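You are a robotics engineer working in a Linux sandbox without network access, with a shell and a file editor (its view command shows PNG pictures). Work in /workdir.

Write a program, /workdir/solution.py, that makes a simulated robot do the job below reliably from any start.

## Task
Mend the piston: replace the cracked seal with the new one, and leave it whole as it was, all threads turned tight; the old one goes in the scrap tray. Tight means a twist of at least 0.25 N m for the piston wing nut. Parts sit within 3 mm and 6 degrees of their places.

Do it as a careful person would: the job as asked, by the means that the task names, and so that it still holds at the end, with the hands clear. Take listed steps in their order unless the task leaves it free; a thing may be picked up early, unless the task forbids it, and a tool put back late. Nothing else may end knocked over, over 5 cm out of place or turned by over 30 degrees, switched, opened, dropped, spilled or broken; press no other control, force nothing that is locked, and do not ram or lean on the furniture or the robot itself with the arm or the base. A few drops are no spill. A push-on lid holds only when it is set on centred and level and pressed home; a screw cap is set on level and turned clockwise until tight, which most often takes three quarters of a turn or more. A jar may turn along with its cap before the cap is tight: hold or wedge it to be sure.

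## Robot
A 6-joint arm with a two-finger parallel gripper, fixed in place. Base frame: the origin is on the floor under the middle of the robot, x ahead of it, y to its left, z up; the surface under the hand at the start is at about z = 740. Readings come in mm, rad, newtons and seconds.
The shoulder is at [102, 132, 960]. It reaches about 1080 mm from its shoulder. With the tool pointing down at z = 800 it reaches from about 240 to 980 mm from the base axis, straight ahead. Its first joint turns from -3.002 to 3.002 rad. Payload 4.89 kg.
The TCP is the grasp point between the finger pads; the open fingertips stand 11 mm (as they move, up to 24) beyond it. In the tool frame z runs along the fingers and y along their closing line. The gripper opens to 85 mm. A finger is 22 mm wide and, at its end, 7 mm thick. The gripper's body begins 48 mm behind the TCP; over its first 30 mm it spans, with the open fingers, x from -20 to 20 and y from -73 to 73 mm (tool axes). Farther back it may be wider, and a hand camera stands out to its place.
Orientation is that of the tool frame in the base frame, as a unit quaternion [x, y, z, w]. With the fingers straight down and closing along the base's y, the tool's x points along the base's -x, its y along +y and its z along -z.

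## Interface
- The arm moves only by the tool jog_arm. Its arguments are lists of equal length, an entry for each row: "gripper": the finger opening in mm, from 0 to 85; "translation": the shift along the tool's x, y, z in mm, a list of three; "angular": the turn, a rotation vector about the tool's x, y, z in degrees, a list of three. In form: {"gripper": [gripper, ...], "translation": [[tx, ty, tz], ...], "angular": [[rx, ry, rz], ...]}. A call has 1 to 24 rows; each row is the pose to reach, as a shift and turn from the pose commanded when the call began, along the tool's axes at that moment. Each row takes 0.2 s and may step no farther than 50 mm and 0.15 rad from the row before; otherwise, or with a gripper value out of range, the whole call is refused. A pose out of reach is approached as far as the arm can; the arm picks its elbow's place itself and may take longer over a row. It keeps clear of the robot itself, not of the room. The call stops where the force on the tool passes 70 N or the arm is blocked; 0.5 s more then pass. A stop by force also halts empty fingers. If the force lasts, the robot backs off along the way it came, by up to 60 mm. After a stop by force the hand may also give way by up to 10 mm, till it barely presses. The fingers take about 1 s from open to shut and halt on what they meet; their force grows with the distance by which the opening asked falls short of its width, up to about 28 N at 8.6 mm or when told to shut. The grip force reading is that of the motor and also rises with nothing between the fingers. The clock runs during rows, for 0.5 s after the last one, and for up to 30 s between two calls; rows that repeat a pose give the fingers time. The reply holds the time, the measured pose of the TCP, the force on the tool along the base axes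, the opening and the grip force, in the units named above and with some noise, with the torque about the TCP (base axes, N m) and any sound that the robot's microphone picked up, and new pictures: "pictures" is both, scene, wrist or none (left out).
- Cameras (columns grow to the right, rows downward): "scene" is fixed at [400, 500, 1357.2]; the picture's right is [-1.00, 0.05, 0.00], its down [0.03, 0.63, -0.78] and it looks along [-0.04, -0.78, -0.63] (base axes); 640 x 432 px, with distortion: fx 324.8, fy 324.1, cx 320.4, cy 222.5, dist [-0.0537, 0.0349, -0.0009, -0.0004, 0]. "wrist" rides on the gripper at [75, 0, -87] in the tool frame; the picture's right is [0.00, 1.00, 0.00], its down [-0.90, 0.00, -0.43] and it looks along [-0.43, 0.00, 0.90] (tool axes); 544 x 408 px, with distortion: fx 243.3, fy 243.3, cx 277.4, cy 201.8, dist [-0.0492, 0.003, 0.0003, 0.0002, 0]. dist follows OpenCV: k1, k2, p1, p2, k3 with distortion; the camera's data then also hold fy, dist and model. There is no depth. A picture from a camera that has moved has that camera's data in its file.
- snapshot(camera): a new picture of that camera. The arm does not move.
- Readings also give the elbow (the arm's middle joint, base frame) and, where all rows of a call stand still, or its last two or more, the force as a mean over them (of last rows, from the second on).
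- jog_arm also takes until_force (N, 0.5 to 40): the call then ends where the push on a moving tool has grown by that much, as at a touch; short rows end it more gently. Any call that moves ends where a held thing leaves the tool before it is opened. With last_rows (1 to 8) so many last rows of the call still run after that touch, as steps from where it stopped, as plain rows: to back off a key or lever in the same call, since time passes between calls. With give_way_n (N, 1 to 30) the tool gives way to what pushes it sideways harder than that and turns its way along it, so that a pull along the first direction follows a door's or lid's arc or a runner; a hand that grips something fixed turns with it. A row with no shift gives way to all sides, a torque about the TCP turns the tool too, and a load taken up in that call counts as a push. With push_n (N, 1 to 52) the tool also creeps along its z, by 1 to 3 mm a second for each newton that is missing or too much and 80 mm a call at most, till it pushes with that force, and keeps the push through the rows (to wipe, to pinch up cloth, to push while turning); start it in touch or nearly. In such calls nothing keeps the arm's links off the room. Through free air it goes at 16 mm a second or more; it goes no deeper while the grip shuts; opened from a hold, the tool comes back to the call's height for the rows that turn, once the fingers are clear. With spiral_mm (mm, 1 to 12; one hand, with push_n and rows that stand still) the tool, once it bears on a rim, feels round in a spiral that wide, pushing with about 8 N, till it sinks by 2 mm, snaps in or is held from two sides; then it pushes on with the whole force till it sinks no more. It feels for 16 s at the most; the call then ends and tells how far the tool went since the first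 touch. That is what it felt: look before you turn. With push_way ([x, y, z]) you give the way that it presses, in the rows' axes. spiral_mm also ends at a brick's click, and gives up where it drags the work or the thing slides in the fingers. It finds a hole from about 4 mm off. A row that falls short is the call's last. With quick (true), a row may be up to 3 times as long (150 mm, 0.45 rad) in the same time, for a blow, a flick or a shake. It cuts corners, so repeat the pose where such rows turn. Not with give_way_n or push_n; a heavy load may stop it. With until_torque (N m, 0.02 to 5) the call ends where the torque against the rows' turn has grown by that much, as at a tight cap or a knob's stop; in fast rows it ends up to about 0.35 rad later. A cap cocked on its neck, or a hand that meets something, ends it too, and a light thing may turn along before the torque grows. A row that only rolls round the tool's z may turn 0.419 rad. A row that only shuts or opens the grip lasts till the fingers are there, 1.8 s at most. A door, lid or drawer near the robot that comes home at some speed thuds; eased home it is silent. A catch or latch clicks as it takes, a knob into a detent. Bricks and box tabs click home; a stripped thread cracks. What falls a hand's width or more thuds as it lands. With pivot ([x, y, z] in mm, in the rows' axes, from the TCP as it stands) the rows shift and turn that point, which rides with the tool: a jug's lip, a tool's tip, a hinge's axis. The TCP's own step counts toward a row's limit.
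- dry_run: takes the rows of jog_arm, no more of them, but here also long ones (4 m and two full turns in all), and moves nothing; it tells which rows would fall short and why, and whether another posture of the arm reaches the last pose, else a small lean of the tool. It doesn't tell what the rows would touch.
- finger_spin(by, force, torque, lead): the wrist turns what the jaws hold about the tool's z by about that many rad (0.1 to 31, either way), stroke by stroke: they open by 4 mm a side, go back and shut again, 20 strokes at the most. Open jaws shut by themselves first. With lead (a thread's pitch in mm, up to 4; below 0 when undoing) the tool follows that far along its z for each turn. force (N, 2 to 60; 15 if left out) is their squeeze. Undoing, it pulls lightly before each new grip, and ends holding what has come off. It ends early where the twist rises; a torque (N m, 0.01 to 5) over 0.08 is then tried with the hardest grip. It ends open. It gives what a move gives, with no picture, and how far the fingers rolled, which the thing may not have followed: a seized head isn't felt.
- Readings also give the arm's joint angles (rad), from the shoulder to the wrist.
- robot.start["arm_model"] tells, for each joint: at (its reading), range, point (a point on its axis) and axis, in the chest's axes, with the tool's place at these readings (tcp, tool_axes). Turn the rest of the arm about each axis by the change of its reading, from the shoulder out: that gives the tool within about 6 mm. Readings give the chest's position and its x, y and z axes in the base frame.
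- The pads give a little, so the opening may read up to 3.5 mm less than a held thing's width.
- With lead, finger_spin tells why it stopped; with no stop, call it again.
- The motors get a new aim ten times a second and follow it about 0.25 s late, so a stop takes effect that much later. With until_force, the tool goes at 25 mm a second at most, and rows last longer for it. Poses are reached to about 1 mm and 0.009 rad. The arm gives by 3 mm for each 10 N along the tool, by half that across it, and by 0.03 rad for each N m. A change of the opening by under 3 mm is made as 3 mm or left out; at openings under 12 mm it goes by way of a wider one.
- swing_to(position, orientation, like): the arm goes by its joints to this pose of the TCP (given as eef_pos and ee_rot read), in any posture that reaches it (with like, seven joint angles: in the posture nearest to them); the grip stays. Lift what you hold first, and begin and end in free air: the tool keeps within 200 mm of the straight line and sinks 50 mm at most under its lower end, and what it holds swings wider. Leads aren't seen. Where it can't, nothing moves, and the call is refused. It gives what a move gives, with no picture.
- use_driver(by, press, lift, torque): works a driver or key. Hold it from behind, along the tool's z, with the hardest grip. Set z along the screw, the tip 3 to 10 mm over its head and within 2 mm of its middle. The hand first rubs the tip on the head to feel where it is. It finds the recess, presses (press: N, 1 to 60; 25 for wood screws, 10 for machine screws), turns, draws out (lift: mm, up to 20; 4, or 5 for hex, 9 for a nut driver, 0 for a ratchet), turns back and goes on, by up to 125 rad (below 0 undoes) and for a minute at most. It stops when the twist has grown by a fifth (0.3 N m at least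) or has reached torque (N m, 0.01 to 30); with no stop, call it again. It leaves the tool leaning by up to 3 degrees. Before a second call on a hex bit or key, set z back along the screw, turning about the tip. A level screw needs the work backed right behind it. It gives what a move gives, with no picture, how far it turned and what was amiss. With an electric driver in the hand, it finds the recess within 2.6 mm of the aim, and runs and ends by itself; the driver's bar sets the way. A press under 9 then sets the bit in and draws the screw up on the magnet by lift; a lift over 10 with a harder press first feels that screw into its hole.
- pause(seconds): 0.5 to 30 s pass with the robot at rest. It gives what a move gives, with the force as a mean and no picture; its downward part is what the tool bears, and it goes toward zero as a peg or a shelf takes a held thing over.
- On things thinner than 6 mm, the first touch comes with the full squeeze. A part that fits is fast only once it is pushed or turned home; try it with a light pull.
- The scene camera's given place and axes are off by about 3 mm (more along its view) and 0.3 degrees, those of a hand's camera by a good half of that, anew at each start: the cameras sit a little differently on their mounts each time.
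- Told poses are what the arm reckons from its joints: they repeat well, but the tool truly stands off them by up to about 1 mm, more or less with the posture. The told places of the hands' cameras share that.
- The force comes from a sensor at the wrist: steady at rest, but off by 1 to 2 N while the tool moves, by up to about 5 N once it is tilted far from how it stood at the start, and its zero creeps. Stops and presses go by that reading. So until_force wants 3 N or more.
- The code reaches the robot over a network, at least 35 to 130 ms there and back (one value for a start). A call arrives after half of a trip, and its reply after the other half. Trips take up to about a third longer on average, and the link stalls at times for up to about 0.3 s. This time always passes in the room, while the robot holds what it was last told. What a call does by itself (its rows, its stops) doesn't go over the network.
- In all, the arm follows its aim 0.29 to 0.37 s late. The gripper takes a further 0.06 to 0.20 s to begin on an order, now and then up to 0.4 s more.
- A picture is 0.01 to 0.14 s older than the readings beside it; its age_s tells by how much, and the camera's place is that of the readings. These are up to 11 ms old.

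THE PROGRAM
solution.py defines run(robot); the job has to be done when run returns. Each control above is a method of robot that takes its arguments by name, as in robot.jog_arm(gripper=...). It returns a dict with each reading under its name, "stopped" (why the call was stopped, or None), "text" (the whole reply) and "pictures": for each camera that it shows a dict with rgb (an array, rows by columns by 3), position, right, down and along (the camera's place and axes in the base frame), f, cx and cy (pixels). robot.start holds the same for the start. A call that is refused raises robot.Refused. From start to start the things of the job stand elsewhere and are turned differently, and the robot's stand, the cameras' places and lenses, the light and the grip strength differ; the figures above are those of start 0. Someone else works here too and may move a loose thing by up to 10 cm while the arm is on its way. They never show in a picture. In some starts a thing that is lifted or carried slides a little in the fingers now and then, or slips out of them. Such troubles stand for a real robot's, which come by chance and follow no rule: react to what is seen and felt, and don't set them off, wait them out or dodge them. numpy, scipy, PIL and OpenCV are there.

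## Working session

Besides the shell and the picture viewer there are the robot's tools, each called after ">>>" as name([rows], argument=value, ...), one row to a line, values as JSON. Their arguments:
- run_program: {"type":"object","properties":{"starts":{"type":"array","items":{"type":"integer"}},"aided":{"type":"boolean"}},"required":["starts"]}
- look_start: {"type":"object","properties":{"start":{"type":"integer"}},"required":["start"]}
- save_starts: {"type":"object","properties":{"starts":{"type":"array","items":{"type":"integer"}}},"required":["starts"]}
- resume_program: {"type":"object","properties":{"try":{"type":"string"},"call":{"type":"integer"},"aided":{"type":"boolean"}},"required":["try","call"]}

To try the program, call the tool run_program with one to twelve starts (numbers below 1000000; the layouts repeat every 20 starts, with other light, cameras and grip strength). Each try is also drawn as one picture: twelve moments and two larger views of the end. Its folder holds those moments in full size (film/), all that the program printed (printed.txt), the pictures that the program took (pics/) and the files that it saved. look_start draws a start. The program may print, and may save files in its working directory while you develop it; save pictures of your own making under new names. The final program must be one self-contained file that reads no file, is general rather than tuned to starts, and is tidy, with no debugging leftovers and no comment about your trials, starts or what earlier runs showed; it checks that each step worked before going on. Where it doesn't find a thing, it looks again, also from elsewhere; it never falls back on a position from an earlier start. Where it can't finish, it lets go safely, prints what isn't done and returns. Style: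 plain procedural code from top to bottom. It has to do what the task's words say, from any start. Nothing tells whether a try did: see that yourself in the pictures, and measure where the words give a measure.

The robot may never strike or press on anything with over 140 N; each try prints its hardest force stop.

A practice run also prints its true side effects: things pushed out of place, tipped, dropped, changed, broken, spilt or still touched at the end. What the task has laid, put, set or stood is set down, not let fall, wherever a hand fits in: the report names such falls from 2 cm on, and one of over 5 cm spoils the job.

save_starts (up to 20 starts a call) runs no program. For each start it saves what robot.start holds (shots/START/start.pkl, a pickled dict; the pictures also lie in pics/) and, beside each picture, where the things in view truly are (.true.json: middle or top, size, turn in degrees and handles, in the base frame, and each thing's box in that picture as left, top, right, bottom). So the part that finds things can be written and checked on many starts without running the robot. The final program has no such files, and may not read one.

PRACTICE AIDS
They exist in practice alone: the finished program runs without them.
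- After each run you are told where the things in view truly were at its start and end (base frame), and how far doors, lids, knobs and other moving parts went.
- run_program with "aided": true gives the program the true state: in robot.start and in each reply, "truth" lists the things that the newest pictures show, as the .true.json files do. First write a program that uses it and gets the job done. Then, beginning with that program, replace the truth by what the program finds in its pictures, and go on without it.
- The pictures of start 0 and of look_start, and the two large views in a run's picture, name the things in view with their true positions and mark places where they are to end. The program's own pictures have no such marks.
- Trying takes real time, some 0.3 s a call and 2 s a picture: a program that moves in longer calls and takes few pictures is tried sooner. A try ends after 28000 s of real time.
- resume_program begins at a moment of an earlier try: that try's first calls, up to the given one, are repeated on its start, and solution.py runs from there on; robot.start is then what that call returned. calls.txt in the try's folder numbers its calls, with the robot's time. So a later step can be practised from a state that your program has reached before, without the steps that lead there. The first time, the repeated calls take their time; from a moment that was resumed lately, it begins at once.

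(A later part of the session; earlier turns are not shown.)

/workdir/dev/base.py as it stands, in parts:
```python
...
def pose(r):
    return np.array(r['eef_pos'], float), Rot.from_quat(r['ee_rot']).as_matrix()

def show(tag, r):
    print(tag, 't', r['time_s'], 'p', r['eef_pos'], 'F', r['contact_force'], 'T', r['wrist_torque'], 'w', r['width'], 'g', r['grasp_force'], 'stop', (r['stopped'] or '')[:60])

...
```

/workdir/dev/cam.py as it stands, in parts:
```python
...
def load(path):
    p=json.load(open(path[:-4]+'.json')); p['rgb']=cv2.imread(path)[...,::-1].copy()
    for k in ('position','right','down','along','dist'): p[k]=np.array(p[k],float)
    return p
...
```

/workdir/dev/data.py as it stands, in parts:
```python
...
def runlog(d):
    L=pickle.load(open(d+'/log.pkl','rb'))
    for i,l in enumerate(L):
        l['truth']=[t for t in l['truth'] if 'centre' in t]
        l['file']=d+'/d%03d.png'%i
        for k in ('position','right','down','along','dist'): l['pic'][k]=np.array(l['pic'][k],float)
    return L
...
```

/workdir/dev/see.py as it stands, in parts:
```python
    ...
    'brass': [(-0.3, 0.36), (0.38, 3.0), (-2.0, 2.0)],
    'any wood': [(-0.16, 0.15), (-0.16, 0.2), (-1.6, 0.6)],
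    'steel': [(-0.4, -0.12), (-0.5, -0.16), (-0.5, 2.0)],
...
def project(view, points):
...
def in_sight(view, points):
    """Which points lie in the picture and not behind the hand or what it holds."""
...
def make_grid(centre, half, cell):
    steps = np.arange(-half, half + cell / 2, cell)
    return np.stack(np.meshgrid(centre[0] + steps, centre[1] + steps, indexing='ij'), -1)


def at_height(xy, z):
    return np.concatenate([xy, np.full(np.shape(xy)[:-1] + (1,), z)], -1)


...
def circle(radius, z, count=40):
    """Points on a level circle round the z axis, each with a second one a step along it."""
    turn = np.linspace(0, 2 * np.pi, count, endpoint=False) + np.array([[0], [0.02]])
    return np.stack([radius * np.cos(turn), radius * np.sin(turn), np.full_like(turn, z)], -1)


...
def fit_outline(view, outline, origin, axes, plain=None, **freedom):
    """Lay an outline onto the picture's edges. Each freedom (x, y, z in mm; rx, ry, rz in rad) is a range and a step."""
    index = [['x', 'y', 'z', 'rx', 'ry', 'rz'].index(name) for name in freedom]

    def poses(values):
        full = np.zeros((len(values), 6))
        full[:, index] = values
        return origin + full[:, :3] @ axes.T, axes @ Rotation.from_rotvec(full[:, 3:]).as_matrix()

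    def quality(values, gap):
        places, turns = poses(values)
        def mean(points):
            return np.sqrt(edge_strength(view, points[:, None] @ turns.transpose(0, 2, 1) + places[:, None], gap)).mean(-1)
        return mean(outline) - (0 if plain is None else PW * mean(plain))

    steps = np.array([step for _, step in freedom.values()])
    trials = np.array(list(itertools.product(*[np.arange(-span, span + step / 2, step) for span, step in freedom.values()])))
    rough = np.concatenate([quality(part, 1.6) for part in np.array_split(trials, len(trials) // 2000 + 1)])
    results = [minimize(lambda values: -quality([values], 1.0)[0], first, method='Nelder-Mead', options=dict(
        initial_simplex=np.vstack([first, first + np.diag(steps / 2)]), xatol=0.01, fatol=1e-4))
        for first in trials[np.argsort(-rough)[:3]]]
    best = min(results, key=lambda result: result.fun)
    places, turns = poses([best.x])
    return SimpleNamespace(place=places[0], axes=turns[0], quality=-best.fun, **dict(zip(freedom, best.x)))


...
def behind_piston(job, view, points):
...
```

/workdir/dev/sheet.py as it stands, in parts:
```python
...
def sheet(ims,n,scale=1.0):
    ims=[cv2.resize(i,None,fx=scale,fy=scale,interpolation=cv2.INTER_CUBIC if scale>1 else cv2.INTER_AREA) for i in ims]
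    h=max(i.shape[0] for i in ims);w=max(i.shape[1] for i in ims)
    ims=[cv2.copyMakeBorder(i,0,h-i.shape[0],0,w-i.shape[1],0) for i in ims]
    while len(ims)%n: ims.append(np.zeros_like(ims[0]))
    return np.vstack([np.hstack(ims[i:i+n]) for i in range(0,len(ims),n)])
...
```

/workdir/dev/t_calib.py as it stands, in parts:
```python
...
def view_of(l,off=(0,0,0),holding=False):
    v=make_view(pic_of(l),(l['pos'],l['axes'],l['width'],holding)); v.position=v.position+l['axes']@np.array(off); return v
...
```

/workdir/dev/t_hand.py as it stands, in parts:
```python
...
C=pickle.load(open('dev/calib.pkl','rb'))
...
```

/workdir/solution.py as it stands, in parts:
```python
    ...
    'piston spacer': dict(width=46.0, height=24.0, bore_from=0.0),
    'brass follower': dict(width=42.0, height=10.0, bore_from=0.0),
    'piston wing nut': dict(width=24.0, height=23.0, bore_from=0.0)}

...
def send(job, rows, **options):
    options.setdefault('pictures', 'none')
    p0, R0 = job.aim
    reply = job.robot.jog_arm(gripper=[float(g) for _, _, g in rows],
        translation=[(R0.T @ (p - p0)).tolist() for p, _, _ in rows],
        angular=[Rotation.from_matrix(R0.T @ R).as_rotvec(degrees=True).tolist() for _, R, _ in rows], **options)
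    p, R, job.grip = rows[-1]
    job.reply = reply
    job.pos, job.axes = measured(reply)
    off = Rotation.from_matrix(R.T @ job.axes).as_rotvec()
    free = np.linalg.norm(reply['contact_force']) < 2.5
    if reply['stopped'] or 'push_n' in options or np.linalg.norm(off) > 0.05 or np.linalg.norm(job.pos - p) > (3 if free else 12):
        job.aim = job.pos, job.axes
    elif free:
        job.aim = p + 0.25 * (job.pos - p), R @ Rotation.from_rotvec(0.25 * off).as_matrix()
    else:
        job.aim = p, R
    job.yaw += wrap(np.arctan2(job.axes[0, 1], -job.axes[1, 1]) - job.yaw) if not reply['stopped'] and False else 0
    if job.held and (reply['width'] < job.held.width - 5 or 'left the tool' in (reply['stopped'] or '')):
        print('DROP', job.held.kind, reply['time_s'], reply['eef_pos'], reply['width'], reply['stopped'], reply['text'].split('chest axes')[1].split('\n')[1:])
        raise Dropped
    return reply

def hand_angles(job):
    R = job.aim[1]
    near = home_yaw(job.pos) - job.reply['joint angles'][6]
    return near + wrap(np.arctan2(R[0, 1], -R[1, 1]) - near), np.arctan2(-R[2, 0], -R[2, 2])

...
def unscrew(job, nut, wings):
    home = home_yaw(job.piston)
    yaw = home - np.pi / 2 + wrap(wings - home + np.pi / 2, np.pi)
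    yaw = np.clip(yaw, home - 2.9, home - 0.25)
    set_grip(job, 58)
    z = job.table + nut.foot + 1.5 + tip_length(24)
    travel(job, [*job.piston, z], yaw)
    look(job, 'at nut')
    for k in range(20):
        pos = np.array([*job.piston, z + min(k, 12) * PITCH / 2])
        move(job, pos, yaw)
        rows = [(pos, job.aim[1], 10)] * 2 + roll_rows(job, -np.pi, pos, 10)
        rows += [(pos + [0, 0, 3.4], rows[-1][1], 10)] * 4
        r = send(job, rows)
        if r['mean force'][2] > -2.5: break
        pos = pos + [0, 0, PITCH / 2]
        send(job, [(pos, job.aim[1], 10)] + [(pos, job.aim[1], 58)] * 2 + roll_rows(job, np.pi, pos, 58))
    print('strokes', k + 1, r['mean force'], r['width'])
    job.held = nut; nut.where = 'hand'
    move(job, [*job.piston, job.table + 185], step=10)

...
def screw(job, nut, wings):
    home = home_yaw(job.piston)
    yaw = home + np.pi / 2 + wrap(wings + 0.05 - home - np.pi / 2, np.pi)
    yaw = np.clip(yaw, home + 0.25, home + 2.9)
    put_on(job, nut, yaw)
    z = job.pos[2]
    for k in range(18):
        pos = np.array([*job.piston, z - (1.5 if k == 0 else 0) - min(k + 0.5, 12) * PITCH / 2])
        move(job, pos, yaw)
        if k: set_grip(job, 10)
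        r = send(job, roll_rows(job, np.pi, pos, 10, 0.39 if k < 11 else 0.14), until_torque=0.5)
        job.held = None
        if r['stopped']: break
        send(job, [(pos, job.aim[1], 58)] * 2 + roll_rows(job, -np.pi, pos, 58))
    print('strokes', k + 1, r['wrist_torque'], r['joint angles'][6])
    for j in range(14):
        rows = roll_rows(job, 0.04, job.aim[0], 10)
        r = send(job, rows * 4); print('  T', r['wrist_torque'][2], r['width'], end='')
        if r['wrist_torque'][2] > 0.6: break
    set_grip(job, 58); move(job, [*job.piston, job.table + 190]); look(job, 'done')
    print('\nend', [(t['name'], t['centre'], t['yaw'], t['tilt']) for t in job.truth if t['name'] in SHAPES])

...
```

View /workdir/b.png

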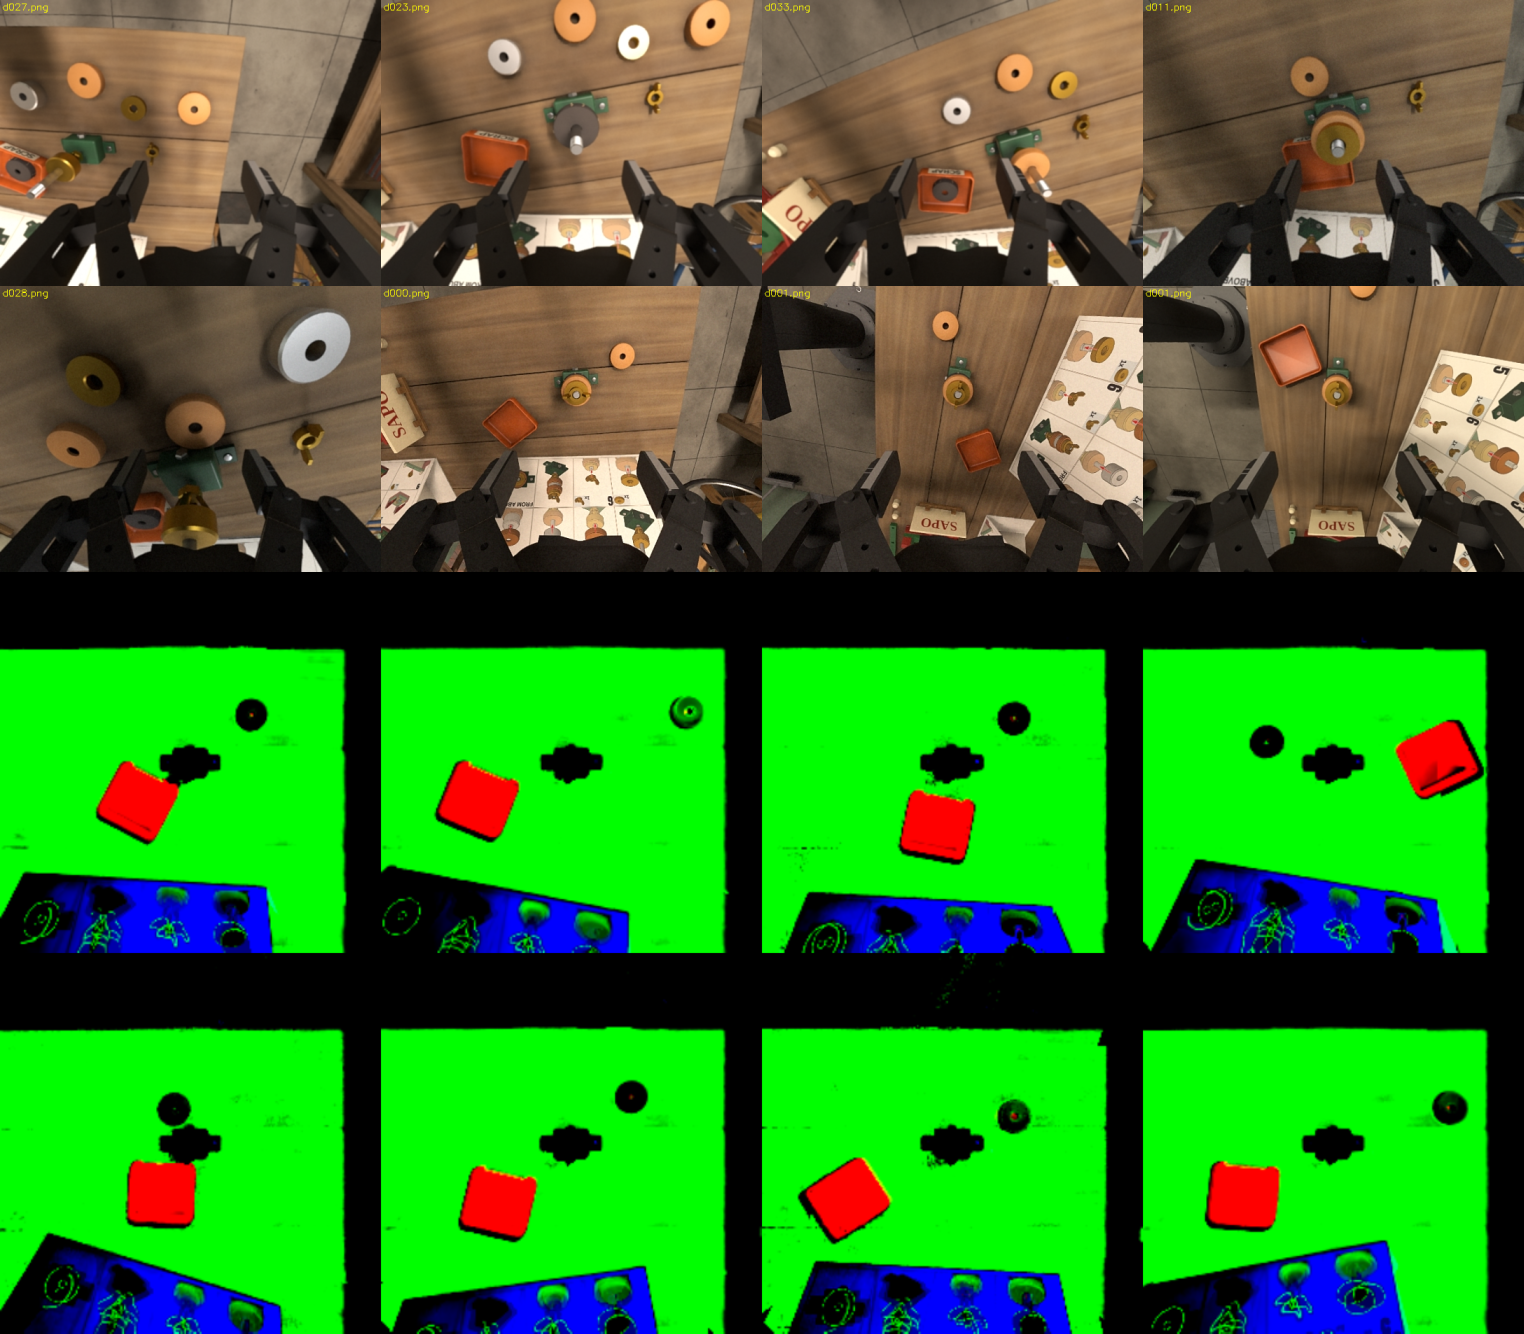

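```bash
cd /workdir; cat > dev/t_mask.py <<'E'
import sys,time; sys.path.insert(0,'dev')
from t_hand import *
ims=[]
for s,i in ((14,28),(8,28),(9,52),(3,46),(7,36),(2,25)):
    d='/workdir/runs/012_start%d'%s; l=runlog(d)[i]; v=view_of(l,C[d][1],l['tag'].split()[0] in('gripped','low')); job=SimpleNamespace(piston=C[d][0][:2],table=740.)
    g=at_height(make_grid(job.piston,330,2.),754.); m=in_sight(v,g)&~behind_piston(job,v,g)
    im=np.clip(v.rgb[...,::-1]*1.4,0,255).astype(np.uint8).copy(); uv=project(v,g[m][::2]).round().astype(int); im[uv[:,1],uv[:,0]]=(255,255,0)
    for t in l['truth']:
        cv2.circle(im,tuple(project(v,np.array(t['centre'])).round().astype(int)),3,(255,0,255),-1)
    ims.append(im)
cv2.imwrite('v.png',sheet(ims,3))
import json
for s in (0,5,8): print([t for t in json.load(open('shots/%d/pics/000_scene.true.json'%s))['things'] if 'piston' in t['name'] and 'nut' not in t['name'] and 'spacer' not in t['name'] or 'leaf' in t['name']])
E
python3 dev/t_mask.py
```

```text
[]
[]
[]
```

View /workdir/v.png

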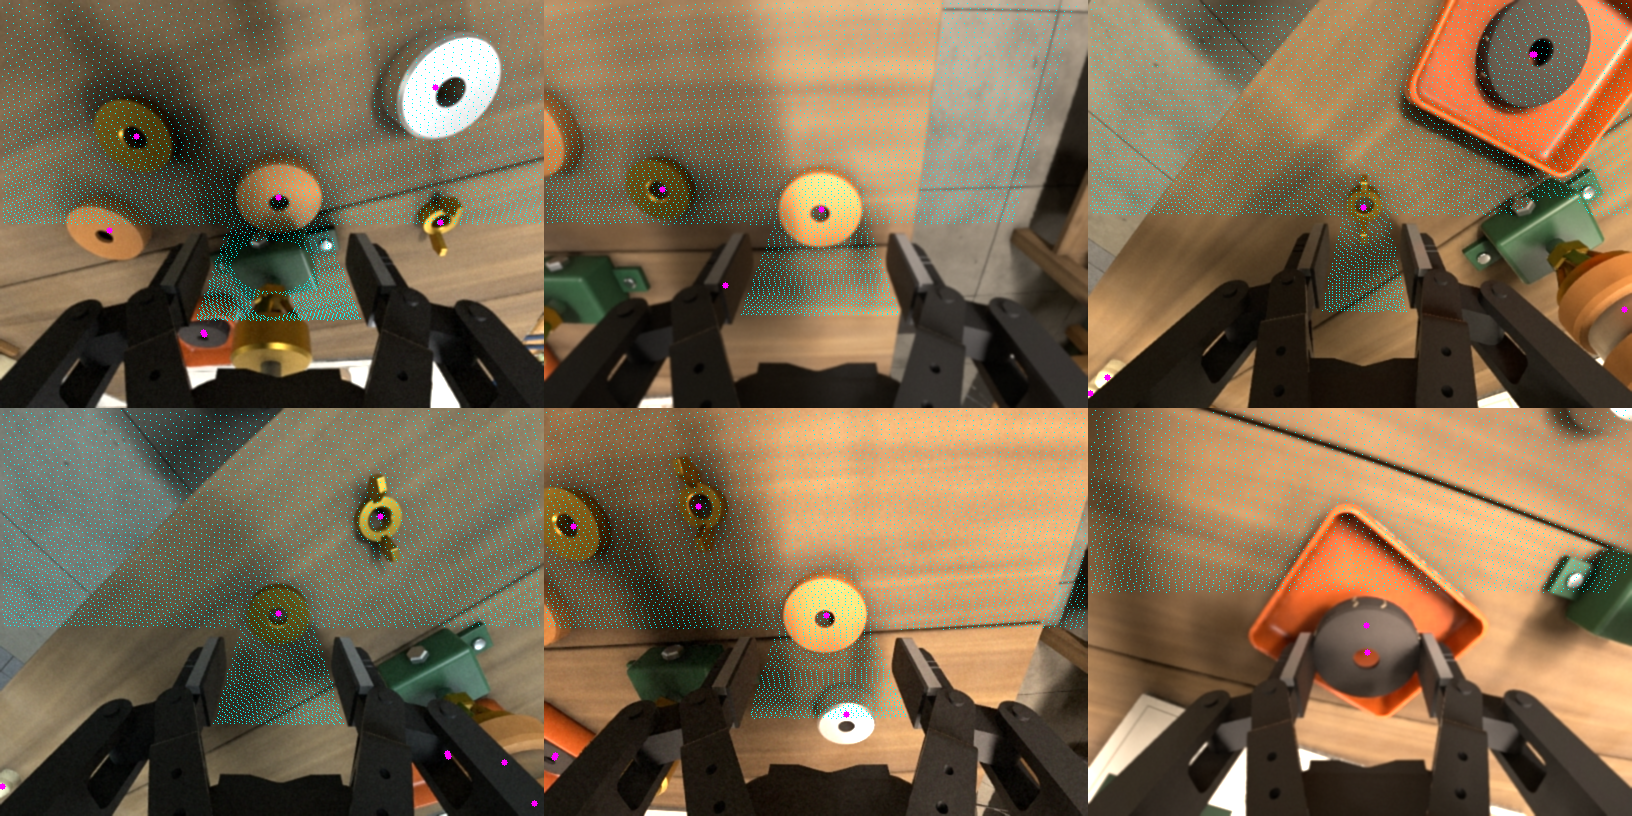

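```bash
cd /workdir; cat > dev/prog.py <<'E'
"""Mend the piston: strip it down to the cracked seal, scrap that, and build it up again with the new one.

Lengths are in mm and angles in rad. Heights count from the table. The hand's yaw is the direction
in which its camera stands out; its tilt leans it over to that side.
"""
import itertools
from types import SimpleNamespace

import cv2
import numpy as np
from scipy.optimize import least_squares, minimize
from scipy.spatial.transform import Rotation

ROUGH_TABLE = 740.0
ROD_TOP = 138.0
PITCH = 1.75
TIGHT = 0.55  # N m, well over the 0.25 asked for
TRAY_FLOOR, TRAY_RIM = 4.0, 26.0
OVER_ROD, OVERVIEW = 185.0, 335.0  # heights of the hand
CELL = 3.0  # of the table's map

# rings: the round edges (radius, height) that show, the top face's first. bore: the height at which the bore begins.
SHAPES = {
    'wing nut': dict(width=24, height=23, bore=0, colour='brass', rings=[(12, 12), (11.8, 0), (6.1, 11.5), (6.1, 1)]),
    'follower': dict(width=42, height=10, bore=0, colour='brass', rings=[(21, 10), (20.8, 0), (6.2, 9.5), (6.2, 1)]),
    'spacer': dict(width=46, height=24, bore=0, colour='steel', rings=[(21.3, 24), (23, 22), (6.2, 24)]),
    'seal': dict(width=56, height=14, bore=10, colour='tan', rings=[(26.7, 14), (28, 0), (6.2, 14)])}
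STACK = [('wing nut', 127), ('follower', 117), ('seal', 103), ('spacer', 89), ('seal', 75)]  # with the height of the foot
WHOLE_PISTON = [(21, 127), (21, 117), (5.4, 138.5), (12.1, 139), (26.8, 116.6), (28, 103)]
WING_PROFILE = [(10, 12), (16, 23), (22, 23), (24, 16)]

# A tone is log(R/G), log(G/B) and log(G). A colour is one or more boxes of tones, counted from the table's own.
USUAL_WOOD = np.array([0.22, 0.31, 4.55])
COLOURS = {
    'wood': [[(-0.08, 0.08), (-0.08, 0.16), (-1.6, 0.45)]],
    'any wood': [[(-0.16, 0.15), (-0.16, 0.2), (-1.6, 0.6)]],
    'tan': [[(0.08, 0.28), (0.14, 0.42), (-0.8, 1.0)], [(-0.15, 0.28), (0.09, 0.36), (0.36, 1.1)]],
    'brass': [[(-0.3, 0.36), (0.38, 3.0), (-2.0, 2.0)]],
    'steel': [[(-0.4, -0.12), (-0.5, -0.16), (-0.5, 2.0)]],
    'black': [[(-0.3, -0.04), (-0.4, -0.1), (-2.2, -0.1)]],
    'orange': [[(0.3, 2.0), (-0.2, 1.2), (-2.0, 1.0)], [(0.1, 2.0), (-0.3, 0.08), (-0.5, 1.0)]],
    'green': [[(-2.0, -0.32), (-0.3, 0.6), (-2.0, 0.5)]],
    'white': [[(-0.4, -0.08), (-0.5, -0.05), (0.35, 2.0)]]}


class Mishap(Exception):
    """A step went wrong, and may be tried again."""


class GiveUp(Exception):
    """The job can't be finished."""


# ---------------------------------------------------------------- geometry

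def wrap(angle, period=2 * np.pi):
    return (angle + period / 2) % period - period / 2


def heading(angle):
    return np.array([np.cos(angle), np.sin(angle)])


def level_axes(yaw):
    return Rotation.from_rotvec([0, 0, yaw]).as_matrix()


def hand_axes(yaw, tilt=0.0):
    return level_axes(yaw) * [1, -1, -1] @ Rotation.from_rotvec([0, -tilt, 0]).as_matrix()


def middle_yaw(xy):
    """The hand's yaw over xy with the wrist in the middle of its range; the camera is then on the robot's side."""
    return np.arctan2(xy[1], xy[0]) + np.pi - 0.27


def tip_length(opening):
    """How far the fingertips stand beyond the TCP."""
    return float(np.interp(opening, [0, 24, 42, 56, 70, 85], [24, 23.6, 21.9, 19.4, 15.8, 10.7]))


def make_grid(centre, half, cell):
    steps = np.arange(-half, half + cell / 2, cell)
    return np.stack(np.meshgrid(centre[0] + steps, centre[1] + steps, indexing='ij'), -1)


def at_height(xy, z):
    return np.concatenate([xy, np.full(np.shape(xy)[:-1] + (1,), float(z))], -1)


def distance(points, point):
    return np.linalg.norm(points - point, axis=-1)


# ---------------------------------------------------------------- moving the arm

def read_pose(reply):
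    return np.array(reply['eef_pos'], float), Rotation.from_quat(reply['ee_rot']).as_matrix()


def send(job, rows, **options):
    """Run rows of (position, axes, opening), given in the base frame, and notice if a held part is lost."""
    origin, axes = job.aim
    reply = job.reply = job.robot.jog_arm(
        gripper=[float(row[2]) for row in rows],
        translation=[((row[0] - origin) @ axes).tolist() for row in rows],
        angular=[Rotation.from_matrix(axes.T @ row[1]).as_rotvec(degrees=True).tolist() for row in rows],
        pictures='none', **options)
    goal, goal_axes, job.opening = rows[-1]
    job.pos, job.axes = read_pose(reply)

    # Rows count from the pose last commanded, which becomes the measured one when a call ends early.
    twist = Rotation.from_matrix(goal_axes.T @ job.axes).as_rotvec()
    unloaded = np.linalg.norm(reply['contact_force']) < 2.5
    fell_short = np.linalg.norm(twist) > 0.05 or distance(job.pos, goal) > (3 if unloaded else 12)
    if reply['stopped'] or fell_short or 'push_n' in options:
        job.aim = job.pos, job.axes
    else:
        share = 0.25 if unloaded else 0
        job.aim = goal + share * (job.pos - goal), goal_axes @ Rotation.from_rotvec(share * twist).as_matrix()

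    if job.held and (reply['width'] < job.held.width - 5 or 'left the tool' in (reply['stopped'] or '')):
        part, job.held = job.held, None
        part.where, part.xy = 'lost', job.pos[:2]
        raise Mishap(f'the {part.name} slipped out of the fingers')
    return reply


def hand_angles(job):
    axes = job.aim[1]
    rough = middle_yaw(job.pos) - job.reply['joint angles'][-1]
    return rough + wrap(np.arctan2(axes[0, 1], -axes[1, 1]) - rough), np.arctan2(-axes[2, 0], -axes[2, 2])


def move(job, xy, height, yaw=None, tilt=None, step=45.0, rest=0, **options):
    """Go in a straight line, by steps of this length, and stand still for rest rows at the end."""
    start = np.array([*job.aim[0], *hand_angles(job)])
    goal = np.array([*xy, job.table + height, start[3] if yaw is None else yaw, start[4] if tilt is None else tilt])
    count = int(max(distance(goal[:3], start[:3]) / step, distance(goal[3:], start[3:]) / 0.135)) + 1
    path = list(np.linspace(start, goal, count + 1)[1:]) + [goal] * rest
    rows = [(pose[:3], hand_axes(*pose[3:]), job.opening) for pose in path]
    while rows:
        size = 24 if len(rows) <= 24 else 20
        reply, rows = send(job, rows[:size], **options), rows[size:]
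        if reply['stopped']:
            break
    return reply


def hand_height(job):
    return job.pos[2] - job.table


def rise(job, height, step=45.0):
    if hand_height(job) < height - 2:
        move(job, job.aim[0][:2], height, step=step)


def travel(job, xy, height, yaw, tilt=0.0):
    """Go up, across and down, over whatever stands on the table."""
    way = np.linspace(job.pos[:2], xy, 20)
    cruise = max(hand_height(job), height, OVER_ROD if distance(way, job.piston).min() < 135 else 70)
    rise(job, cruise)
    for level in ([cruise, height] if cruise > height + 2 else [height]):
        if move(job, xy, level, yaw, tilt)['stopped'] or distance(job.pos, [*xy, job.table + level]) > 5:
            raise Mishap('the hand did not get where it should')


def set_opening(job, opening):
    return send(job, [(*job.aim, opening)] * 3)['width']


def roll_rows(job, angle, pos, opening, step=0.39):
    """Rows that turn the hand about its own axis, clockwise from above for angles over 0."""
    turns = np.linspace(0, angle, int(abs(angle) / step) + 2)[1:]
    return [(pos, job.aim[1] @ level_axes(turn), opening) for turn in turns]


# ---------------------------------------------------------------- pictures

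def make_view(picture, hand=None, shift=(0, 0, 0)):
    rgb = cv2.GaussianBlur(np.asarray(picture['rgb'], np.float32), (0, 0), 0.7)
    logs = np.log(rgb + 4)
    return SimpleNamespace(
        rgb=rgb, light=cv2.GaussianBlur(rgb, (0, 0), 5) + 12, hand=hand,
        tones=np.dstack([logs[..., 0] - logs[..., 1], logs[..., 1] - logs[..., 2], logs[..., 1]]),
        position=np.array(picture['position'], float) + shift,
        axes=np.array([picture['right'], picture['down'], picture['along']], float).T,
        focal=np.array([picture['f'], picture.get('fy', picture['f'])]),
        centre=np.array([picture['cx'], picture['cy']]), dist=picture.get('dist', [0] * 5))


def look(job):
    hand = SimpleNamespace(pos=job.pos, axes=job.axes, opening=job.reply['width'], holding=job.held is not None)
    return make_view(job.robot.snapshot(camera='wrist')['pictures']['wrist'], hand, job.axes @ job.camera_error)


def project(view, points):
    local = (points - view.position) @ view.axes
    x, y = np.moveaxis(np.clip(local[..., :2] / np.maximum(local[..., 2:], 1), -1.6, 1.6), -1, 0)
    k1, k2, p1, p2, k3 = view.dist
    r = x * x + y * y
    gain = 1 + r * (k1 + r * (k2 + r * k3))
    bent = [x * gain + 2 * p1 * x * y + p2 * (r + 2 * x * x), y * gain + p1 * (r + 2 * y * y) + 2 * p2 * x * y]
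    return np.stack(bent, -1) * view.focal + view.centre


def sample(image, pixels):
    return cv2.remap(image, pixels.astype(np.float32), None, cv2.INTER_LINEAR, borderMode=cv2.BORDER_REPLICATE)


def in_sight(view, points):
    """Which points lie in the picture, and not behind the hand or what it holds."""
    pixels, hand = project(view, points), view.hand
    seen = ((pixels > 2) & (pixels < np.array(view.rgb.shape[1::-1]) - 3)).all(-1)
    if hand is None:
        return seen
    eye, rays = (view.position - hand.pos) @ hand.axes, (points - view.position) @ hand.axes
    rays = rays / np.maximum(-rays[..., :1], 1e-3)
    front, back = eye + rays * (eye[0] - (32 if hand.holding else 12)), eye + rays * (eye[0] + 12)
    between = (abs(back[..., 1]) < hand.opening / 2 - 1) & (front[..., 2] > -35) & (not hand.holding)
    return seen & ((front[..., 2] > tip_length(hand.opening) + 4) | between)


def behind_piston(job, view, points):
    rays, hidden = view.position - points, False
    for height, radius in ((20, 25), (50, 14), (80, 30), (100, 31), (120, 29), (140, 14)):
        crossing = points + rays * (job.table + height - points[..., 2:]) / rays[..., 2:]
        hidden = hidden | (distance(crossing[..., :2], job.piston) < radius)
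    return hidden


def colour_at(job, view, points, *colours):
    """How well a grid of points shows any of these colours, from 0 to 1."""
    tones = sample(view.tones, project(view, points)) - job.wood
    boxes = [np.array(box) for colour in colours for box in COLOURS[colour]]
    inside = [(np.minimum(tones - box[:, 0], box[:, 1] - tones) / [0.06, 0.08, 0.2]).min(-1) for box in boxes]
    return np.clip(np.max(inside, 0) + 0.5, 0, 1)


def colour_plan(job, views, grid, height, *colours):
    """The colours on a level plane, as a mean over the views, and where any view sees that plane."""
    points = at_height(grid, job.table + height)
    seen = [in_sight(view, points) & ~behind_piston(job, view, points) for view in views]
    total = sum(mask * colour_at(job, view, points, *colours) for mask, view in zip(seen, views))
    return total / np.maximum(np.sum(seen, 0), 1), np.any(seen, 0)


def ring_mean(image, cell, inner, outer):
    radius = distance(make_grid((0, 0), cell * np.ceil(outer / cell), cell), 0)
    kernel = (radius >= inner) & (radius <= outer)
    return cv2.filter2D(image.astype(np.float32), -1, kernel / kernel.sum())


def ring_share(plan, cell, inner, outer):
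    colour, seen = plan
    return ring_mean(colour, cell, inner, outer) / np.maximum(ring_mean(seen, cell, inner, outer), 0.6)


def peaks(score, grid, least, apart):
    """The best few places of a score map."""
    score, places = score.copy(), []
    while len(places) < 5 and score.max() > least:
        places.append(grid[np.unravel_index(score.argmax(), score.shape)])
        score[distance(grid, places[-1]) < apart] = least
    return places


# An outline is an array of points along edges, and a second one with each point a small step further along.

def circle(radius, height):
    turns = np.linspace(0, 2 * np.pi, int(16 + radius), endpoint=False) + np.array([[0], [0.02]])
    return at_height(radius * np.moveaxis(heading(turns), 0, -1), height)


def ring_outline(rings, eye):
    """The round edges that can be seen from eye."""
    outline = np.concatenate([circle(*ring) for ring in rings], 1)
    points, hidden = outline[0], False
    for radius, height in rings:
        crossing = distance((points + (eye - points) * (height - points[:, 2:]) / (eye[2] - points[:, 2:]))[:, :2], 0)
        hidden = hidden | ((points[:, 2] < height) & (crossing > 6) & (crossing < radius + 0.3))
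    return outline[:, ~hidden]


def wing_outline():
    edges = [np.linspace((side * a[0], face, a[1]), (side * b[0], face, b[1]), 5)
             for a, b in zip(WING_PROFILE, WING_PROFILE[1:]) for side in (1, -1) for face in (2, -2)]
    return np.concatenate([[edge[:-1] + (edge[1] - edge[0]) * part for part in (0.5, 0.6)] for edge in edges], 1)


def edge_strength(view, outline, gap):
    """How much brightness and tint change across each point of an outline, over gap pixels to either side."""
    pixels, ahead = project(view, outline)
    across = (ahead - pixels)[..., ::-1] * [1, -1]
    across *= gap / np.maximum(np.linalg.norm(across, axis=-1, keepdims=True), 1e-9)
    change = (sample(view.rgb, pixels + across) - sample(view.rgb, pixels - across)) / sample(view.light, pixels)
    return (change.mean(-1) ** 2 + 12 * change.var(-1)) ** 0.25


def fit_outline(view, outline, plain, origin, axes, **freedom):
    """Find the pose in which an outline lies on edges and a plain line does not.

    Each freedom (x, y, z along the axes; rx, ry, rz about them) gives the span and the step of its search.
    """
    index = [['x', 'y', 'z', 'rx', 'ry', 'rz'].index(name) for name in freedom]
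    spans, steps = np.array(list(freedom.values()), float).T
    both, count = np.concatenate([outline, plain], 1), outline.shape[1]

    def poses(trials):
        full = np.zeros((len(trials), 6))
        full[:, index] = trials
        return origin + full[:, :3] @ axes.T, axes @ Rotation.from_rotvec(full[:, 3:]).as_matrix()

    def quality(trials, gap):
        places, turns = poses(trials)
        strength = edge_strength(view, both[:, None] @ turns.transpose(0, 2, 1) + places[:, None], gap)
        return strength[:, :count].mean(1) - strength[:, count:].mean(1)

    trials = np.array(list(itertools.product(*map(np.arange, -spans, spans + steps / 2, steps))))
    rough = np.concatenate([quality(batch, 1.6) for batch in np.array_split(trials, len(trials) // 1000 + 1)])
    results = [minimize(lambda trial: -quality([trial], 1.0)[0], first, method='Nelder-Mead',
                        bounds=list(zip(-spans - steps, spans + steps)),
                        options=dict(initial_simplex=[first, *(first + np.diag(steps / 2))], xatol=0.01))
               for first in trials[np.argsort(-rough)[:3]]]
    best = min(results, key=lambda result: result.fun)
    places, turns = poses([best.x])
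    return SimpleNamespace(place=places[0], axes=turns[0], quality=-best.fun, **dict(zip(freedom, best.x)))


def fit_part(job, view, part, origin, axes=np.eye(3), **freedom):
    """Fit a part with its foot near origin. The result tells whether both its edges and its colour are there."""
    radius, height = part.rings[0]
    outline, face = ring_outline(part.rings, (view.position - origin) @ axes), circle(radius / 2 + 3, height)
    if part.name == 'wing nut':
        outline, face = np.concatenate([outline, wing_outline()], 1), face[:, abs(face[0, :, 1]) > 3.5]
        freedom.setdefault('rz', (np.pi / 2, 0.1))
    fit = fit_outline(view, outline, face, origin, axes, **freedom)
    fit.colour = colour_at(job, view, face @ fit.axes.T + fit.place, part.colour).mean()
    fit.found = fit.quality > 0.15 and fit.colour > 0.35
    fit.yaw = np.arctan2(fit.axes[1, 0], fit.axes[0, 0])
    return fit


# ---------------------------------------------------------------- finding the piston

def piston_places(job, views, centre, half):
    """Places with a brass and tan head above a green stand, amid bare wood."""
    cell = 4.0
    grid, score = make_grid(centre, half, cell), 0
    for view in views:
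        def share(height, inner, outer, *colours):
            points = at_height(grid, job.table + height)
            return ring_mean(colour_at(job, view, points, *colours) * in_sight(view, points), cell, inner, outer)

        stand = np.minimum(share(20, 0, 30, 'green') / 0.4, 1) * np.maximum(1 - 5 * share(20, 60, 100, 'green'), 0)
        head = share(116, 0, 24, 'brass', 'tan') * np.minimum(share(126, 0, 18, 'brass') / 0.5, 1)
        score = score + stand * head * share(0, 50, 100, 'any wood') ** 2
    return peaks(score * (abs(distance(grid, 0) - 630) < 330), grid, 0.08, 60)


def fit_piston(job, view, span):
    origin = at_height(job.piston, job.table)
    outline = ring_outline(WHOLE_PISTON, view.position - origin)
    return fit_outline(view, outline, circle(16.5, 127), origin, np.eye(3),
                       x=(span, span / 8), y=(span, span / 8), z=(span, span / 2))


def find_piston(job):
    """Pick likely places out of both cameras' pictures, and look at each from above."""
    for bearing in (None, 0.0, -0.7, 0.7, -1.4, 1.4):
        if bearing is not None:
            travel(job, 600 * heading(bearing), OVERVIEW, middle_yaw(heading(bearing)))
        views = [make_view(job.robot.snapshot(camera='scene')['pictures']['scene']), look(job)]
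        for place in piston_places(job, views, (0, 0), 1000):
            travel(job, place, OVERVIEW, middle_yaw(place))
            view = look(job)
            for job.piston in piston_places(job, [view], place, 160)[:1]:
                fit = fit_piston(job, view, 16)
                if fit.quality > 0.1:
                    job.piston = fit.place[:2]
                    return
    raise GiveUp('the piston was not found')


def measure_piston(job):
    """See the piston closely from four sides. That tells its axis, and how far the camera is off its told place."""
    for attempt in range(3):
        views, middle = [], middle_yaw(job.piston) + 0.4 * attempt
        for turn, aside in ((1.6, 0), (0, 0), (0, 70), (-1.6, 0)):
            travel(job, job.piston - aside * heading(middle + turn), OVER_ROD, middle + turn)
            views.append(look(job))
        places = [fit_piston(job, view, 8).place for view in views]

        def misses(guess):
            rows = []
            for view, place in zip(views, places):
                miss = place + view.hand.axes[:, :2] @ guess[3:] - guess[:3]
                ray = (place - view.position) / distance(place, view.position)
                rows.append(miss - 0.9 * (miss @ ray) * ray)  # a picture tells little along its line of sight
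            return np.concatenate(rows)

        result = least_squares(misses, [*np.mean(places, 0), 0, 0], loss='soft_l1', f_scale=0.3)
        job.piston = result.x[:2]
        if abs(result.fun).max() < 0.7:
            job.table, job.camera_error = result.x[2], np.append(result.x[3:], 0)
            return
    raise GiveUp('the piston could not be measured')


def feel_top(job, height, opening, yaw, force):
    """Press on the stack with the fingertips astride the rod, and return the height at which they bear."""
    set_opening(job, opening)
    level = height + tip_length(opening)
    move(job, job.piston, level + 7, yaw, step=12, until_force=force)
    reply = move(job, job.piston, level - 5 - force / 3, step=1.5, rest=2, until_force=force)
    if not reply['stopped']:
        raise Mishap('the fingertips met nothing on the rod')
    return hand_height(job) - tip_length(opening)


def measure_height(job, nut):
    """Touch the follower beside the nut, which settles the table's height and the camera's last error."""
    if not find_on_rod(job, nut, 2):
        raise GiveUp('the wing nut was not found')
    yaw = nut_yaw(job, nut.yaw, -1)
    travel(job, job.piston, OVER_ROD, yaw)
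    error = feel_top(job, nut.seat, 34, yaw, 5) - nut.seat
    rise(job, OVER_ROD)
    if abs(error) > 8:
        raise GiveUp('the piston is not as high as it looks')
    job.table += error
    job.camera_error[2] -= error
    nut.level = nut.seat


def find_on_rod(job, part, span):
    """Look for a part on the rod, from its seat up to span above that."""
    for turn in (0.0, 1.2, -1.2):
        yaw = middle_yaw(job.piston) + turn
        travel(job, job.piston - 35 * heading(yaw), OVER_ROD + 15, yaw)
        origin = at_height(job.piston, job.table + part.seat + span / 2)
        fit = fit_part(job, look(job), part, origin, x=(1, 1), y=(1, 1), z=(span / 2 + 1, 1.5))
        if fit.found:
            part.where, part.level, part.yaw = 'rod', fit.place[2] - job.table, fit.yaw
            return True
    return False


# ---------------------------------------------------------------- finding things on the table

def find_tray(job, views):
    grid = make_grid(job.piston, 360, 1.5)
    orange = (colour_plan(job, views, grid, TRAY_RIM - 2, 'orange')[0] > 0.5).astype(np.uint8)
    orange = cv2.morphologyEx(orange, cv2.MORPH_CLOSE, np.ones((5, 5), np.uint8))
    orange = cv2.morphologyEx(orange, cv2.MORPH_OPEN, np.ones((2, 2), np.uint8))
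    for contour in cv2.findContours(orange, cv2.RETR_EXTERNAL, cv2.CHAIN_APPROX_SIMPLE)[0]:
        centre, size, angle = cv2.minAreaRect(grid[contour[:, 0, 1], contour[:, 0, 0]].astype(np.float32))
        if 90 < min(size) and max(size) < 128 and cv2.contourArea(contour) * 1.5 ** 2 > 0.6 * np.prod(size):
            job.tray = SimpleNamespace(xy=np.array(centre), axes=level_axes(np.radians(angle))[:2, :2],
                                       half=np.minimum(size, 110) / 2)
            return True
    return False


def in_tray(job, xy):
    return (abs((xy - job.tray.xy) @ job.tray.axes) < job.tray.half - 10).all()


def floor_at(job, xy):
    return TRAY_FLOOR if in_tray(job, xy) else 0.0


def other_loose_parts(job, part):
    return [other for other in job.parts if other.where == 'table' and other is not part]


def likely_places(job, views, part):
    """Patches on the table of this part's colour and size, the nearest to where it was first."""
    radius, height = part.rings[0]
    plan = colour_plan(job, views, job.grid, height, part.colour)
    score = ring_share(plan, CELL, 7, radius) - ring_share(plan, CELL, radius + 5, radius + 14)
    score *= job.tabletop
    for other in other_loose_parts(job, part):
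        score[distance(job.grid, other.xy) < other.width / 2 + 8] = 0
    return sorted(peaks(score, job.grid, 0.3, radius + 8), key=lambda place: distance(place, part.xy))


def see_on_table(job, view, part, xy, span):
    origin = at_height(xy, job.table + floor_at(job, xy))
    fit = fit_part(job, view, part, origin, x=(span, 1.5), y=(span, 1.5))
    if fit.found:
        part.where, part.xy, part.yaw = 'table', fit.place[:2], fit.yaw
    return fit.found


def look_round(job, centre):
    views = []
    for turn in (0.0, 1.9, -1.9):
        travel(job, centre, OVERVIEW, middle_yaw(centre) + turn)
        views.append(look(job))
    return views


def survey(job):
    """Map the table round the piston: bare wood, the tray and the leaflet. Returns the views."""
    for shift in (0, -100, 100):
        views = look_round(job, job.piston + shift * heading(middle_yaw(job.piston) + np.pi / 2))
        near = at_height(make_grid(job.piston, 150, 5), job.table)
        job.wood = np.median(np.vstack([sample(view.tones, project(view, near))[in_sight(view, near)]
                                        for view in views]), 0)
        if find_tray(job, views):
            break
    else:
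        raise GiveUp('the scrap tray was not found')
    job.grid = make_grid(job.piston, 360, CELL)
    wood = np.max([colour_plan(job, [view], job.grid, 0, 'wood')[0] for view in views], 0)
    job.bare = ring_mean(wood, CELL, 0, 7) > 0.6
    job.tabletop = ring_mean(job.bare | (distance(job.grid, job.tray.xy) < 75), CELL, 0, 50) > 0.45
    white = ring_mean(colour_plan(job, views, job.grid, 0, 'white')[0], CELL, 0, 12)
    job.leaflet = job.grid[::5, ::5][((white > 0.5) & ~job.tabletop)[::5, ::5]]
    return views


def find_on_table(job, part):
    """Look for a loose part where it was, then all round the piston, then all round where it was."""
    last = part.xy

    def see_from_above(xy):
        travel(job, xy, OVER_ROD if distance(xy, job.piston) < 135 else 150, grip_plan(job, part, xy).upright_yaw)
        view = look(job)
        return any(see_on_table(job, view, part, place, 9) for place in likely_places(job, [view], part))

    if part.where == 'table' and see_from_above(last):
        return True
    for search in (survey, lambda job: look_round(job, last)):
        if any(see_from_above(place) for place in likely_places(job, search(job), part)):
            return True
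    return False


# ---------------------------------------------------------------- room for the hand

def box_points(low, high):
    return np.array(list(itertools.product(*[np.linspace(a, b, int((b - a) / 9) + 2) for a, b in zip(low, high)])))


def hand_points(opening):
    """Points all over the fingers, their links, the body and the camera, in the tool's axes."""
    inner = opening / 2
    side = np.vstack([
        box_points((-11, inner, 0), (11, inner + 8, tip_length(opening))), box_points((-11, inner, -18), (11, inner + 14, 0)),
        box_points((-19, inner, -48), (19, inner + 30, -18)), box_points((-20, 0, -85), (20, 73, -48))])
    return np.vstack([side, side * [1, -1, 1], *[circle(40, z)[0, ::2] for z in (-82, -105, -130)],
                      box_points((-58, -20, -122), (-40, 20, -80)), box_points((40, -16, -110), (96, 16, -80))])


def obstacles(job, part):
    """Everything but this part as upright columns: x, y, radius, height."""
    stacked = [other.seat + other.height for other in job.parts if other.where == 'rod' and other is not part]
    stack = (28, max(stacked)) if stacked else (23, 85)
    columns = [(*job.piston, *column) for column in ((6, ROD_TOP), stack, (36, 34), (50, 8))]
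    columns += [(*other.xy, max(other.width / 2, 24), other.height) for other in other_loose_parts(job, part)]
    rim = box_points(2 - job.tray.half, job.tray.half - 2)
    rim = rim[(abs(rim) > job.tray.half - 3).any(1)] @ job.tray.axes.T + job.tray.xy
    return np.array(columns + [(*xy, 3, TRAY_RIM) for xy in rim] + [(*xy, 8, 200) for xy in job.leaflet])


def grip_height(part, tilt):
    """How high the middle of the grip is over the part's foot, and how far down the fingers it lies from the TCP."""
    return 5.5 + 11 * abs(np.sin(tilt)), tip_length(part.width) - 4 / np.cos(tilt)


def grip_plan(job, part, xy, yaws=None, tilts=(0.0, 0.2, 0.35, 0.5, 0.65), spare=12):
    """The pose for gripping a part at xy that leaves the hand most room, upright if that will do."""
    columns, points, middle = obstacles(job, part), hand_points(part.width + spare), middle_yaw(xy)
    columns = columns[distance(columns[:, :2], xy) < 170]
    plans = []
    for tilt, yaw in itertools.product(tilts, middle + np.linspace(-2.8, 2.8, 29) if yaws is None else yaws):
        if tilt > tilts[0] and max(plan.room for plan in plans) > 8 and tilt != plans[-1].tilt:
            break
        axes, (up, along) = hand_axes(yaw, tilt), grip_height(part, tilt)
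        pos = at_height(xy, floor_at(job, xy) + up) - axes[:, 2] * along
        placed = (points @ axes.T + pos)[:, None]
        gaps = np.maximum(distance(placed[..., :2], columns[:, :2]) - columns[:, 2], placed[..., 2] - columns[:, 3])
        room = gaps.min(initial=20)
        score = 3 * min(room, 6) + 0.3 * room - 2 * abs(yaw - middle) - 20 * tilt - 3 * (tilt > 0)
        plans.append(SimpleNamespace(xy=pos[:2], height=pos[2], yaw=yaw, tilt=tilt, room=room, score=score))
    best = max(plans, key=lambda plan: plan.score)
    best.upright_yaw = best.yaw
    return best


def free_place(job, part):
    """A place on bare wood with room round it, near the piston and rather on the robot's side."""
    room = CELL * cv2.distanceTransform(job.bare.astype(np.uint8), cv2.DIST_L2, 5)
    for x, y, radius, _ in obstacles(job, part):
        room = np.minimum(room, distance(job.grid, (x, y)) - radius)
    apart, reach = distance(job.grid, job.piston), distance(job.grid, 0)
    score = np.minimum(room, 58) - 0.08 * apart - 0.06 * np.maximum(reach - distance(job.piston, 0), 0)
    score[(apart < 110) | (abs(reach - 610) > 270) | (room < part.width / 2 + 12)] = -99
    if score.max() == -99:
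        raise GiveUp(f'there is no room to set the {part.name} down')
    return peaks(score, job.grid, -99, 1000)[0]


# ---------------------------------------------------------------- taking and setting down

def close_on(job, part, floor):
    """Grip a part whose foot is at this height."""
    width = set_opening(job, part.width - 13)
    if not -4.5 < width - part.width < 2.5:
        part.where = 'lost'
        set_opening(job, part.width + 14)
        raise Mishap(f'the fingers did not close on the {part.name}')
    job.held, part.where, part.hang = part, 'hand', hand_height(job) - floor


def let_go(job, spare):
    part, job.held = job.held, None
    set_opening(job, part.width + spare)


def set_down(job, part, xy, spare=12):
    plan = grip_plan(job, part, xy, tilts=[part.grip_tilt], spare=spare)
    travel(job, plan.xy, plan.height + 32, plan.yaw, plan.tilt)
    move(job, plan.xy, plan.height + 8, step=12, until_force=6)
    reply = move(job, plan.xy, plan.height - 8, step=2, rest=2, until_force=4)
    if not reply['stopped'] or hand_height(job) > plan.height + 12:
        raise Mishap(f'the {part.name} did not come to rest where it should')
    let_go(job, spare)
    part.where, part.xy = 'table', np.array(xy)
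    rise(job, plan.height + 50)
    if not see_on_table(job, look(job), part, xy, 9):
        raise Mishap(f'the {part.name} does not lie where it was set down')


def park(job, part):
    for _ in range(3):
        xy = free_place(job, part)
        travel(job, xy, OVER_ROD, middle_yaw(xy), part.grip_tilt)
        patch = make_grid(xy, 36, CELL)
        things, seen = colour_plan(job, [look(job)], patch, 8, 'tan', 'brass', 'steel', 'black', 'orange')
        if things.sum() < 0.05 * seen.sum():
            return set_down(job, part, xy)
        job.bare &= distance(job.grid, xy) > 30
    raise GiveUp(f'there is no clear place for the {part.name}')


def scrap(job, part):
    away = job.tray.xy - job.piston
    middle = middle_yaw(job.tray.xy)
    yaw = middle + np.clip(wrap(np.arctan2(away[1], away[0]) - middle), -2.7, 2.7)
    travel(job, job.tray.xy - 70 * heading(yaw), OVER_ROD + 30, yaw)
    if not find_tray(job, [look(job)]):
        survey(job)
    set_down(job, part, job.tray.xy, spare=8)
    if not in_tray(job, part.xy):
        raise Mishap('the cracked seal is not in the tray')


def pick_up(job, part):
    """Take a loose part with the hand upright. One that lies in a tight spot is first moved with a leaning hand."""
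    set_opening(job, part.width + 12)
    if not find_on_table(job, part):
        raise GiveUp(f'the {part.name} was not found')
    yaws = None
    if part.name == 'wing nut':  # the wings have to lie between the fingers
        middle = middle_yaw(part.xy)
        yaws = middle + np.clip(wrap(part.yaw - middle + np.array([0, np.pi])), -2.9, 2.9)
    plan, seen_at = grip_plan(job, part, part.xy, yaws), part.xy
    travel(job, plan.xy, plan.height + 45, plan.yaw, plan.tilt)
    if not see_on_table(job, look(job), part, part.xy, 4.5):
        raise Mishap(f'the {part.name} is no longer where it was')
    if move(job, plan.xy + part.xy - seen_at, plan.height, step=8, until_force=6)['stopped']:
        raise Mishap(f'the fingers met something on their way to the {part.name}')
    close_on(job, part, floor_at(job, part.xy))
    part.grip_tilt = plan.tilt
    rise(job, plan.height + 32, step=15)
    if plan.tilt:
        park(job, part)
        pick_up(job, part)


def take_off(job, part):
    """Draw a part up off the rod."""
    set_opening(job, part.width + 14)
    travel(job, job.piston, OVER_ROD, middle_yaw(job.piston))
    if move(job, job.piston, part.level + 2 + tip_length(part.width), step=12, until_force=8)['stopped']:
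        part.where, part.xy = 'lost', job.piston
        raise Mishap(f'the fingers met something on their way to the {part.name}')
    part.xy, part.grip_tilt = job.piston, 0.0
    close_on(job, part, part.level)
    move(job, job.piston, OVER_ROD, step=8)


def find_lost(job, part):
    """A part that was lost near the rod may be on it; else it lies on the table."""
    set_opening(job, 70)
    if distance(part.xy, job.piston) < 30 and find_on_rod(job, part, ROD_TOP - part.seat):
        return
    if not (find_on_table(job, part) or find_on_rod(job, part, ROD_TOP - part.seat)):
        raise GiveUp(f'the {part.name} was not found')


# ---------------------------------------------------------------- building up

def hold_over_rod(job, part, yaw):
    """See how the part sits in the fingers, and bring its bore over the rod. Returns the hand's place for that."""
    across = heading(yaw + np.pi / 2)
    travel(job, job.piston + 55 * across * np.copysign(1, (job.pos[:2] - job.piston) @ across), OVER_ROD, yaw)
    view, axes = look(job), job.axes * [1, -1, -1]
    freedom = dict(rz=(0.3, 0.15)) if part.name == 'wing nut' else dict(ry=(0.2, 0.1))
    fit = fit_part(job, view, part, job.pos - axes[:, 2] * part.hang, axes, x=(6, 0.5), y=(1, 1), **freedom)
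    if not fit.found or abs(fit.x) > 2.5 or fit.axes[2, 2] < np.cos(0.1):
        park(job, part)
        raise Mishap(f'the {part.name} has shifted in the fingers')
    xy = job.piston - fit.x * heading(yaw)
    move(job, xy, OVER_ROD)
    move(job, xy, ROD_TOP - part.bore + part.hang + 5, step=12)
    return xy


def put_on(job, part):
    """Slide a part down the rod and press it home."""
    yaw, entry = middle_yaw(job.piston), ROD_TOP - part.bore + part.hang
    xy = hold_over_rod(job, part, yaw)
    if move(job, xy, entry - 12, step=2, rest=2, until_force=14)['stopped'] and hand_height(job) > entry - 8:
        send(job, [(*job.aim, job.opening)] * 2, push_n=14, spiral_mm=4)
        if hand_height(job) > entry - 8:
            rise(job, OVER_ROD, step=10)
            park(job, part)
            raise Mishap(f'the {part.name} did not go onto the rod')
    move(job, job.aim[0][:2], part.seat + part.hang - 4, step=5, rest=2, until_force=20)
    let_go(job, 14)
    part.where, part.xy = 'lost', job.piston
    top = part.seat + part.height
    move(job, job.piston, top + 45)
    for force in (20, 40):
        miss = feel_top(job, top, 26, yaw, force) - top
        move(job, job.piston, top + 45)
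        if abs(miss) < 1.5:
            part.where, part.level = 'rod', part.seat
            return
    raise Mishap(f'the {part.name} does not sit on its seat')


# ---------------------------------------------------------------- the wing nut

def nut_yaw(job, wings, way):
    """The yaw that has the wings between the fingers and leaves the wrist half a turn: way is 1 to screw on, -1 off."""
    middle = middle_yaw(job.piston) + way * np.pi / 2
    return middle + np.clip(wrap(wings - middle, np.pi), -1.32, 1.32)


def on_thread(job, pos, axes):
    """Pull lightly on the gripped nut, whose grip rests at pos."""
    return send(job, [(pos + [0, 0, 2.6], axes, 10)] * 4)['mean force'][2] < -2.5


def unscrew(job, nut):
    """Turn the nut by half turns until it comes away."""
    yaw, nut.hang, nut.xy, nut.grip_tilt = nut_yaw(job, nut.yaw, -1), 1.5 + tip_length(nut.width), job.piston, 0.0
    set_opening(job, 58)
    travel(job, job.piston, OVER_ROD, yaw)
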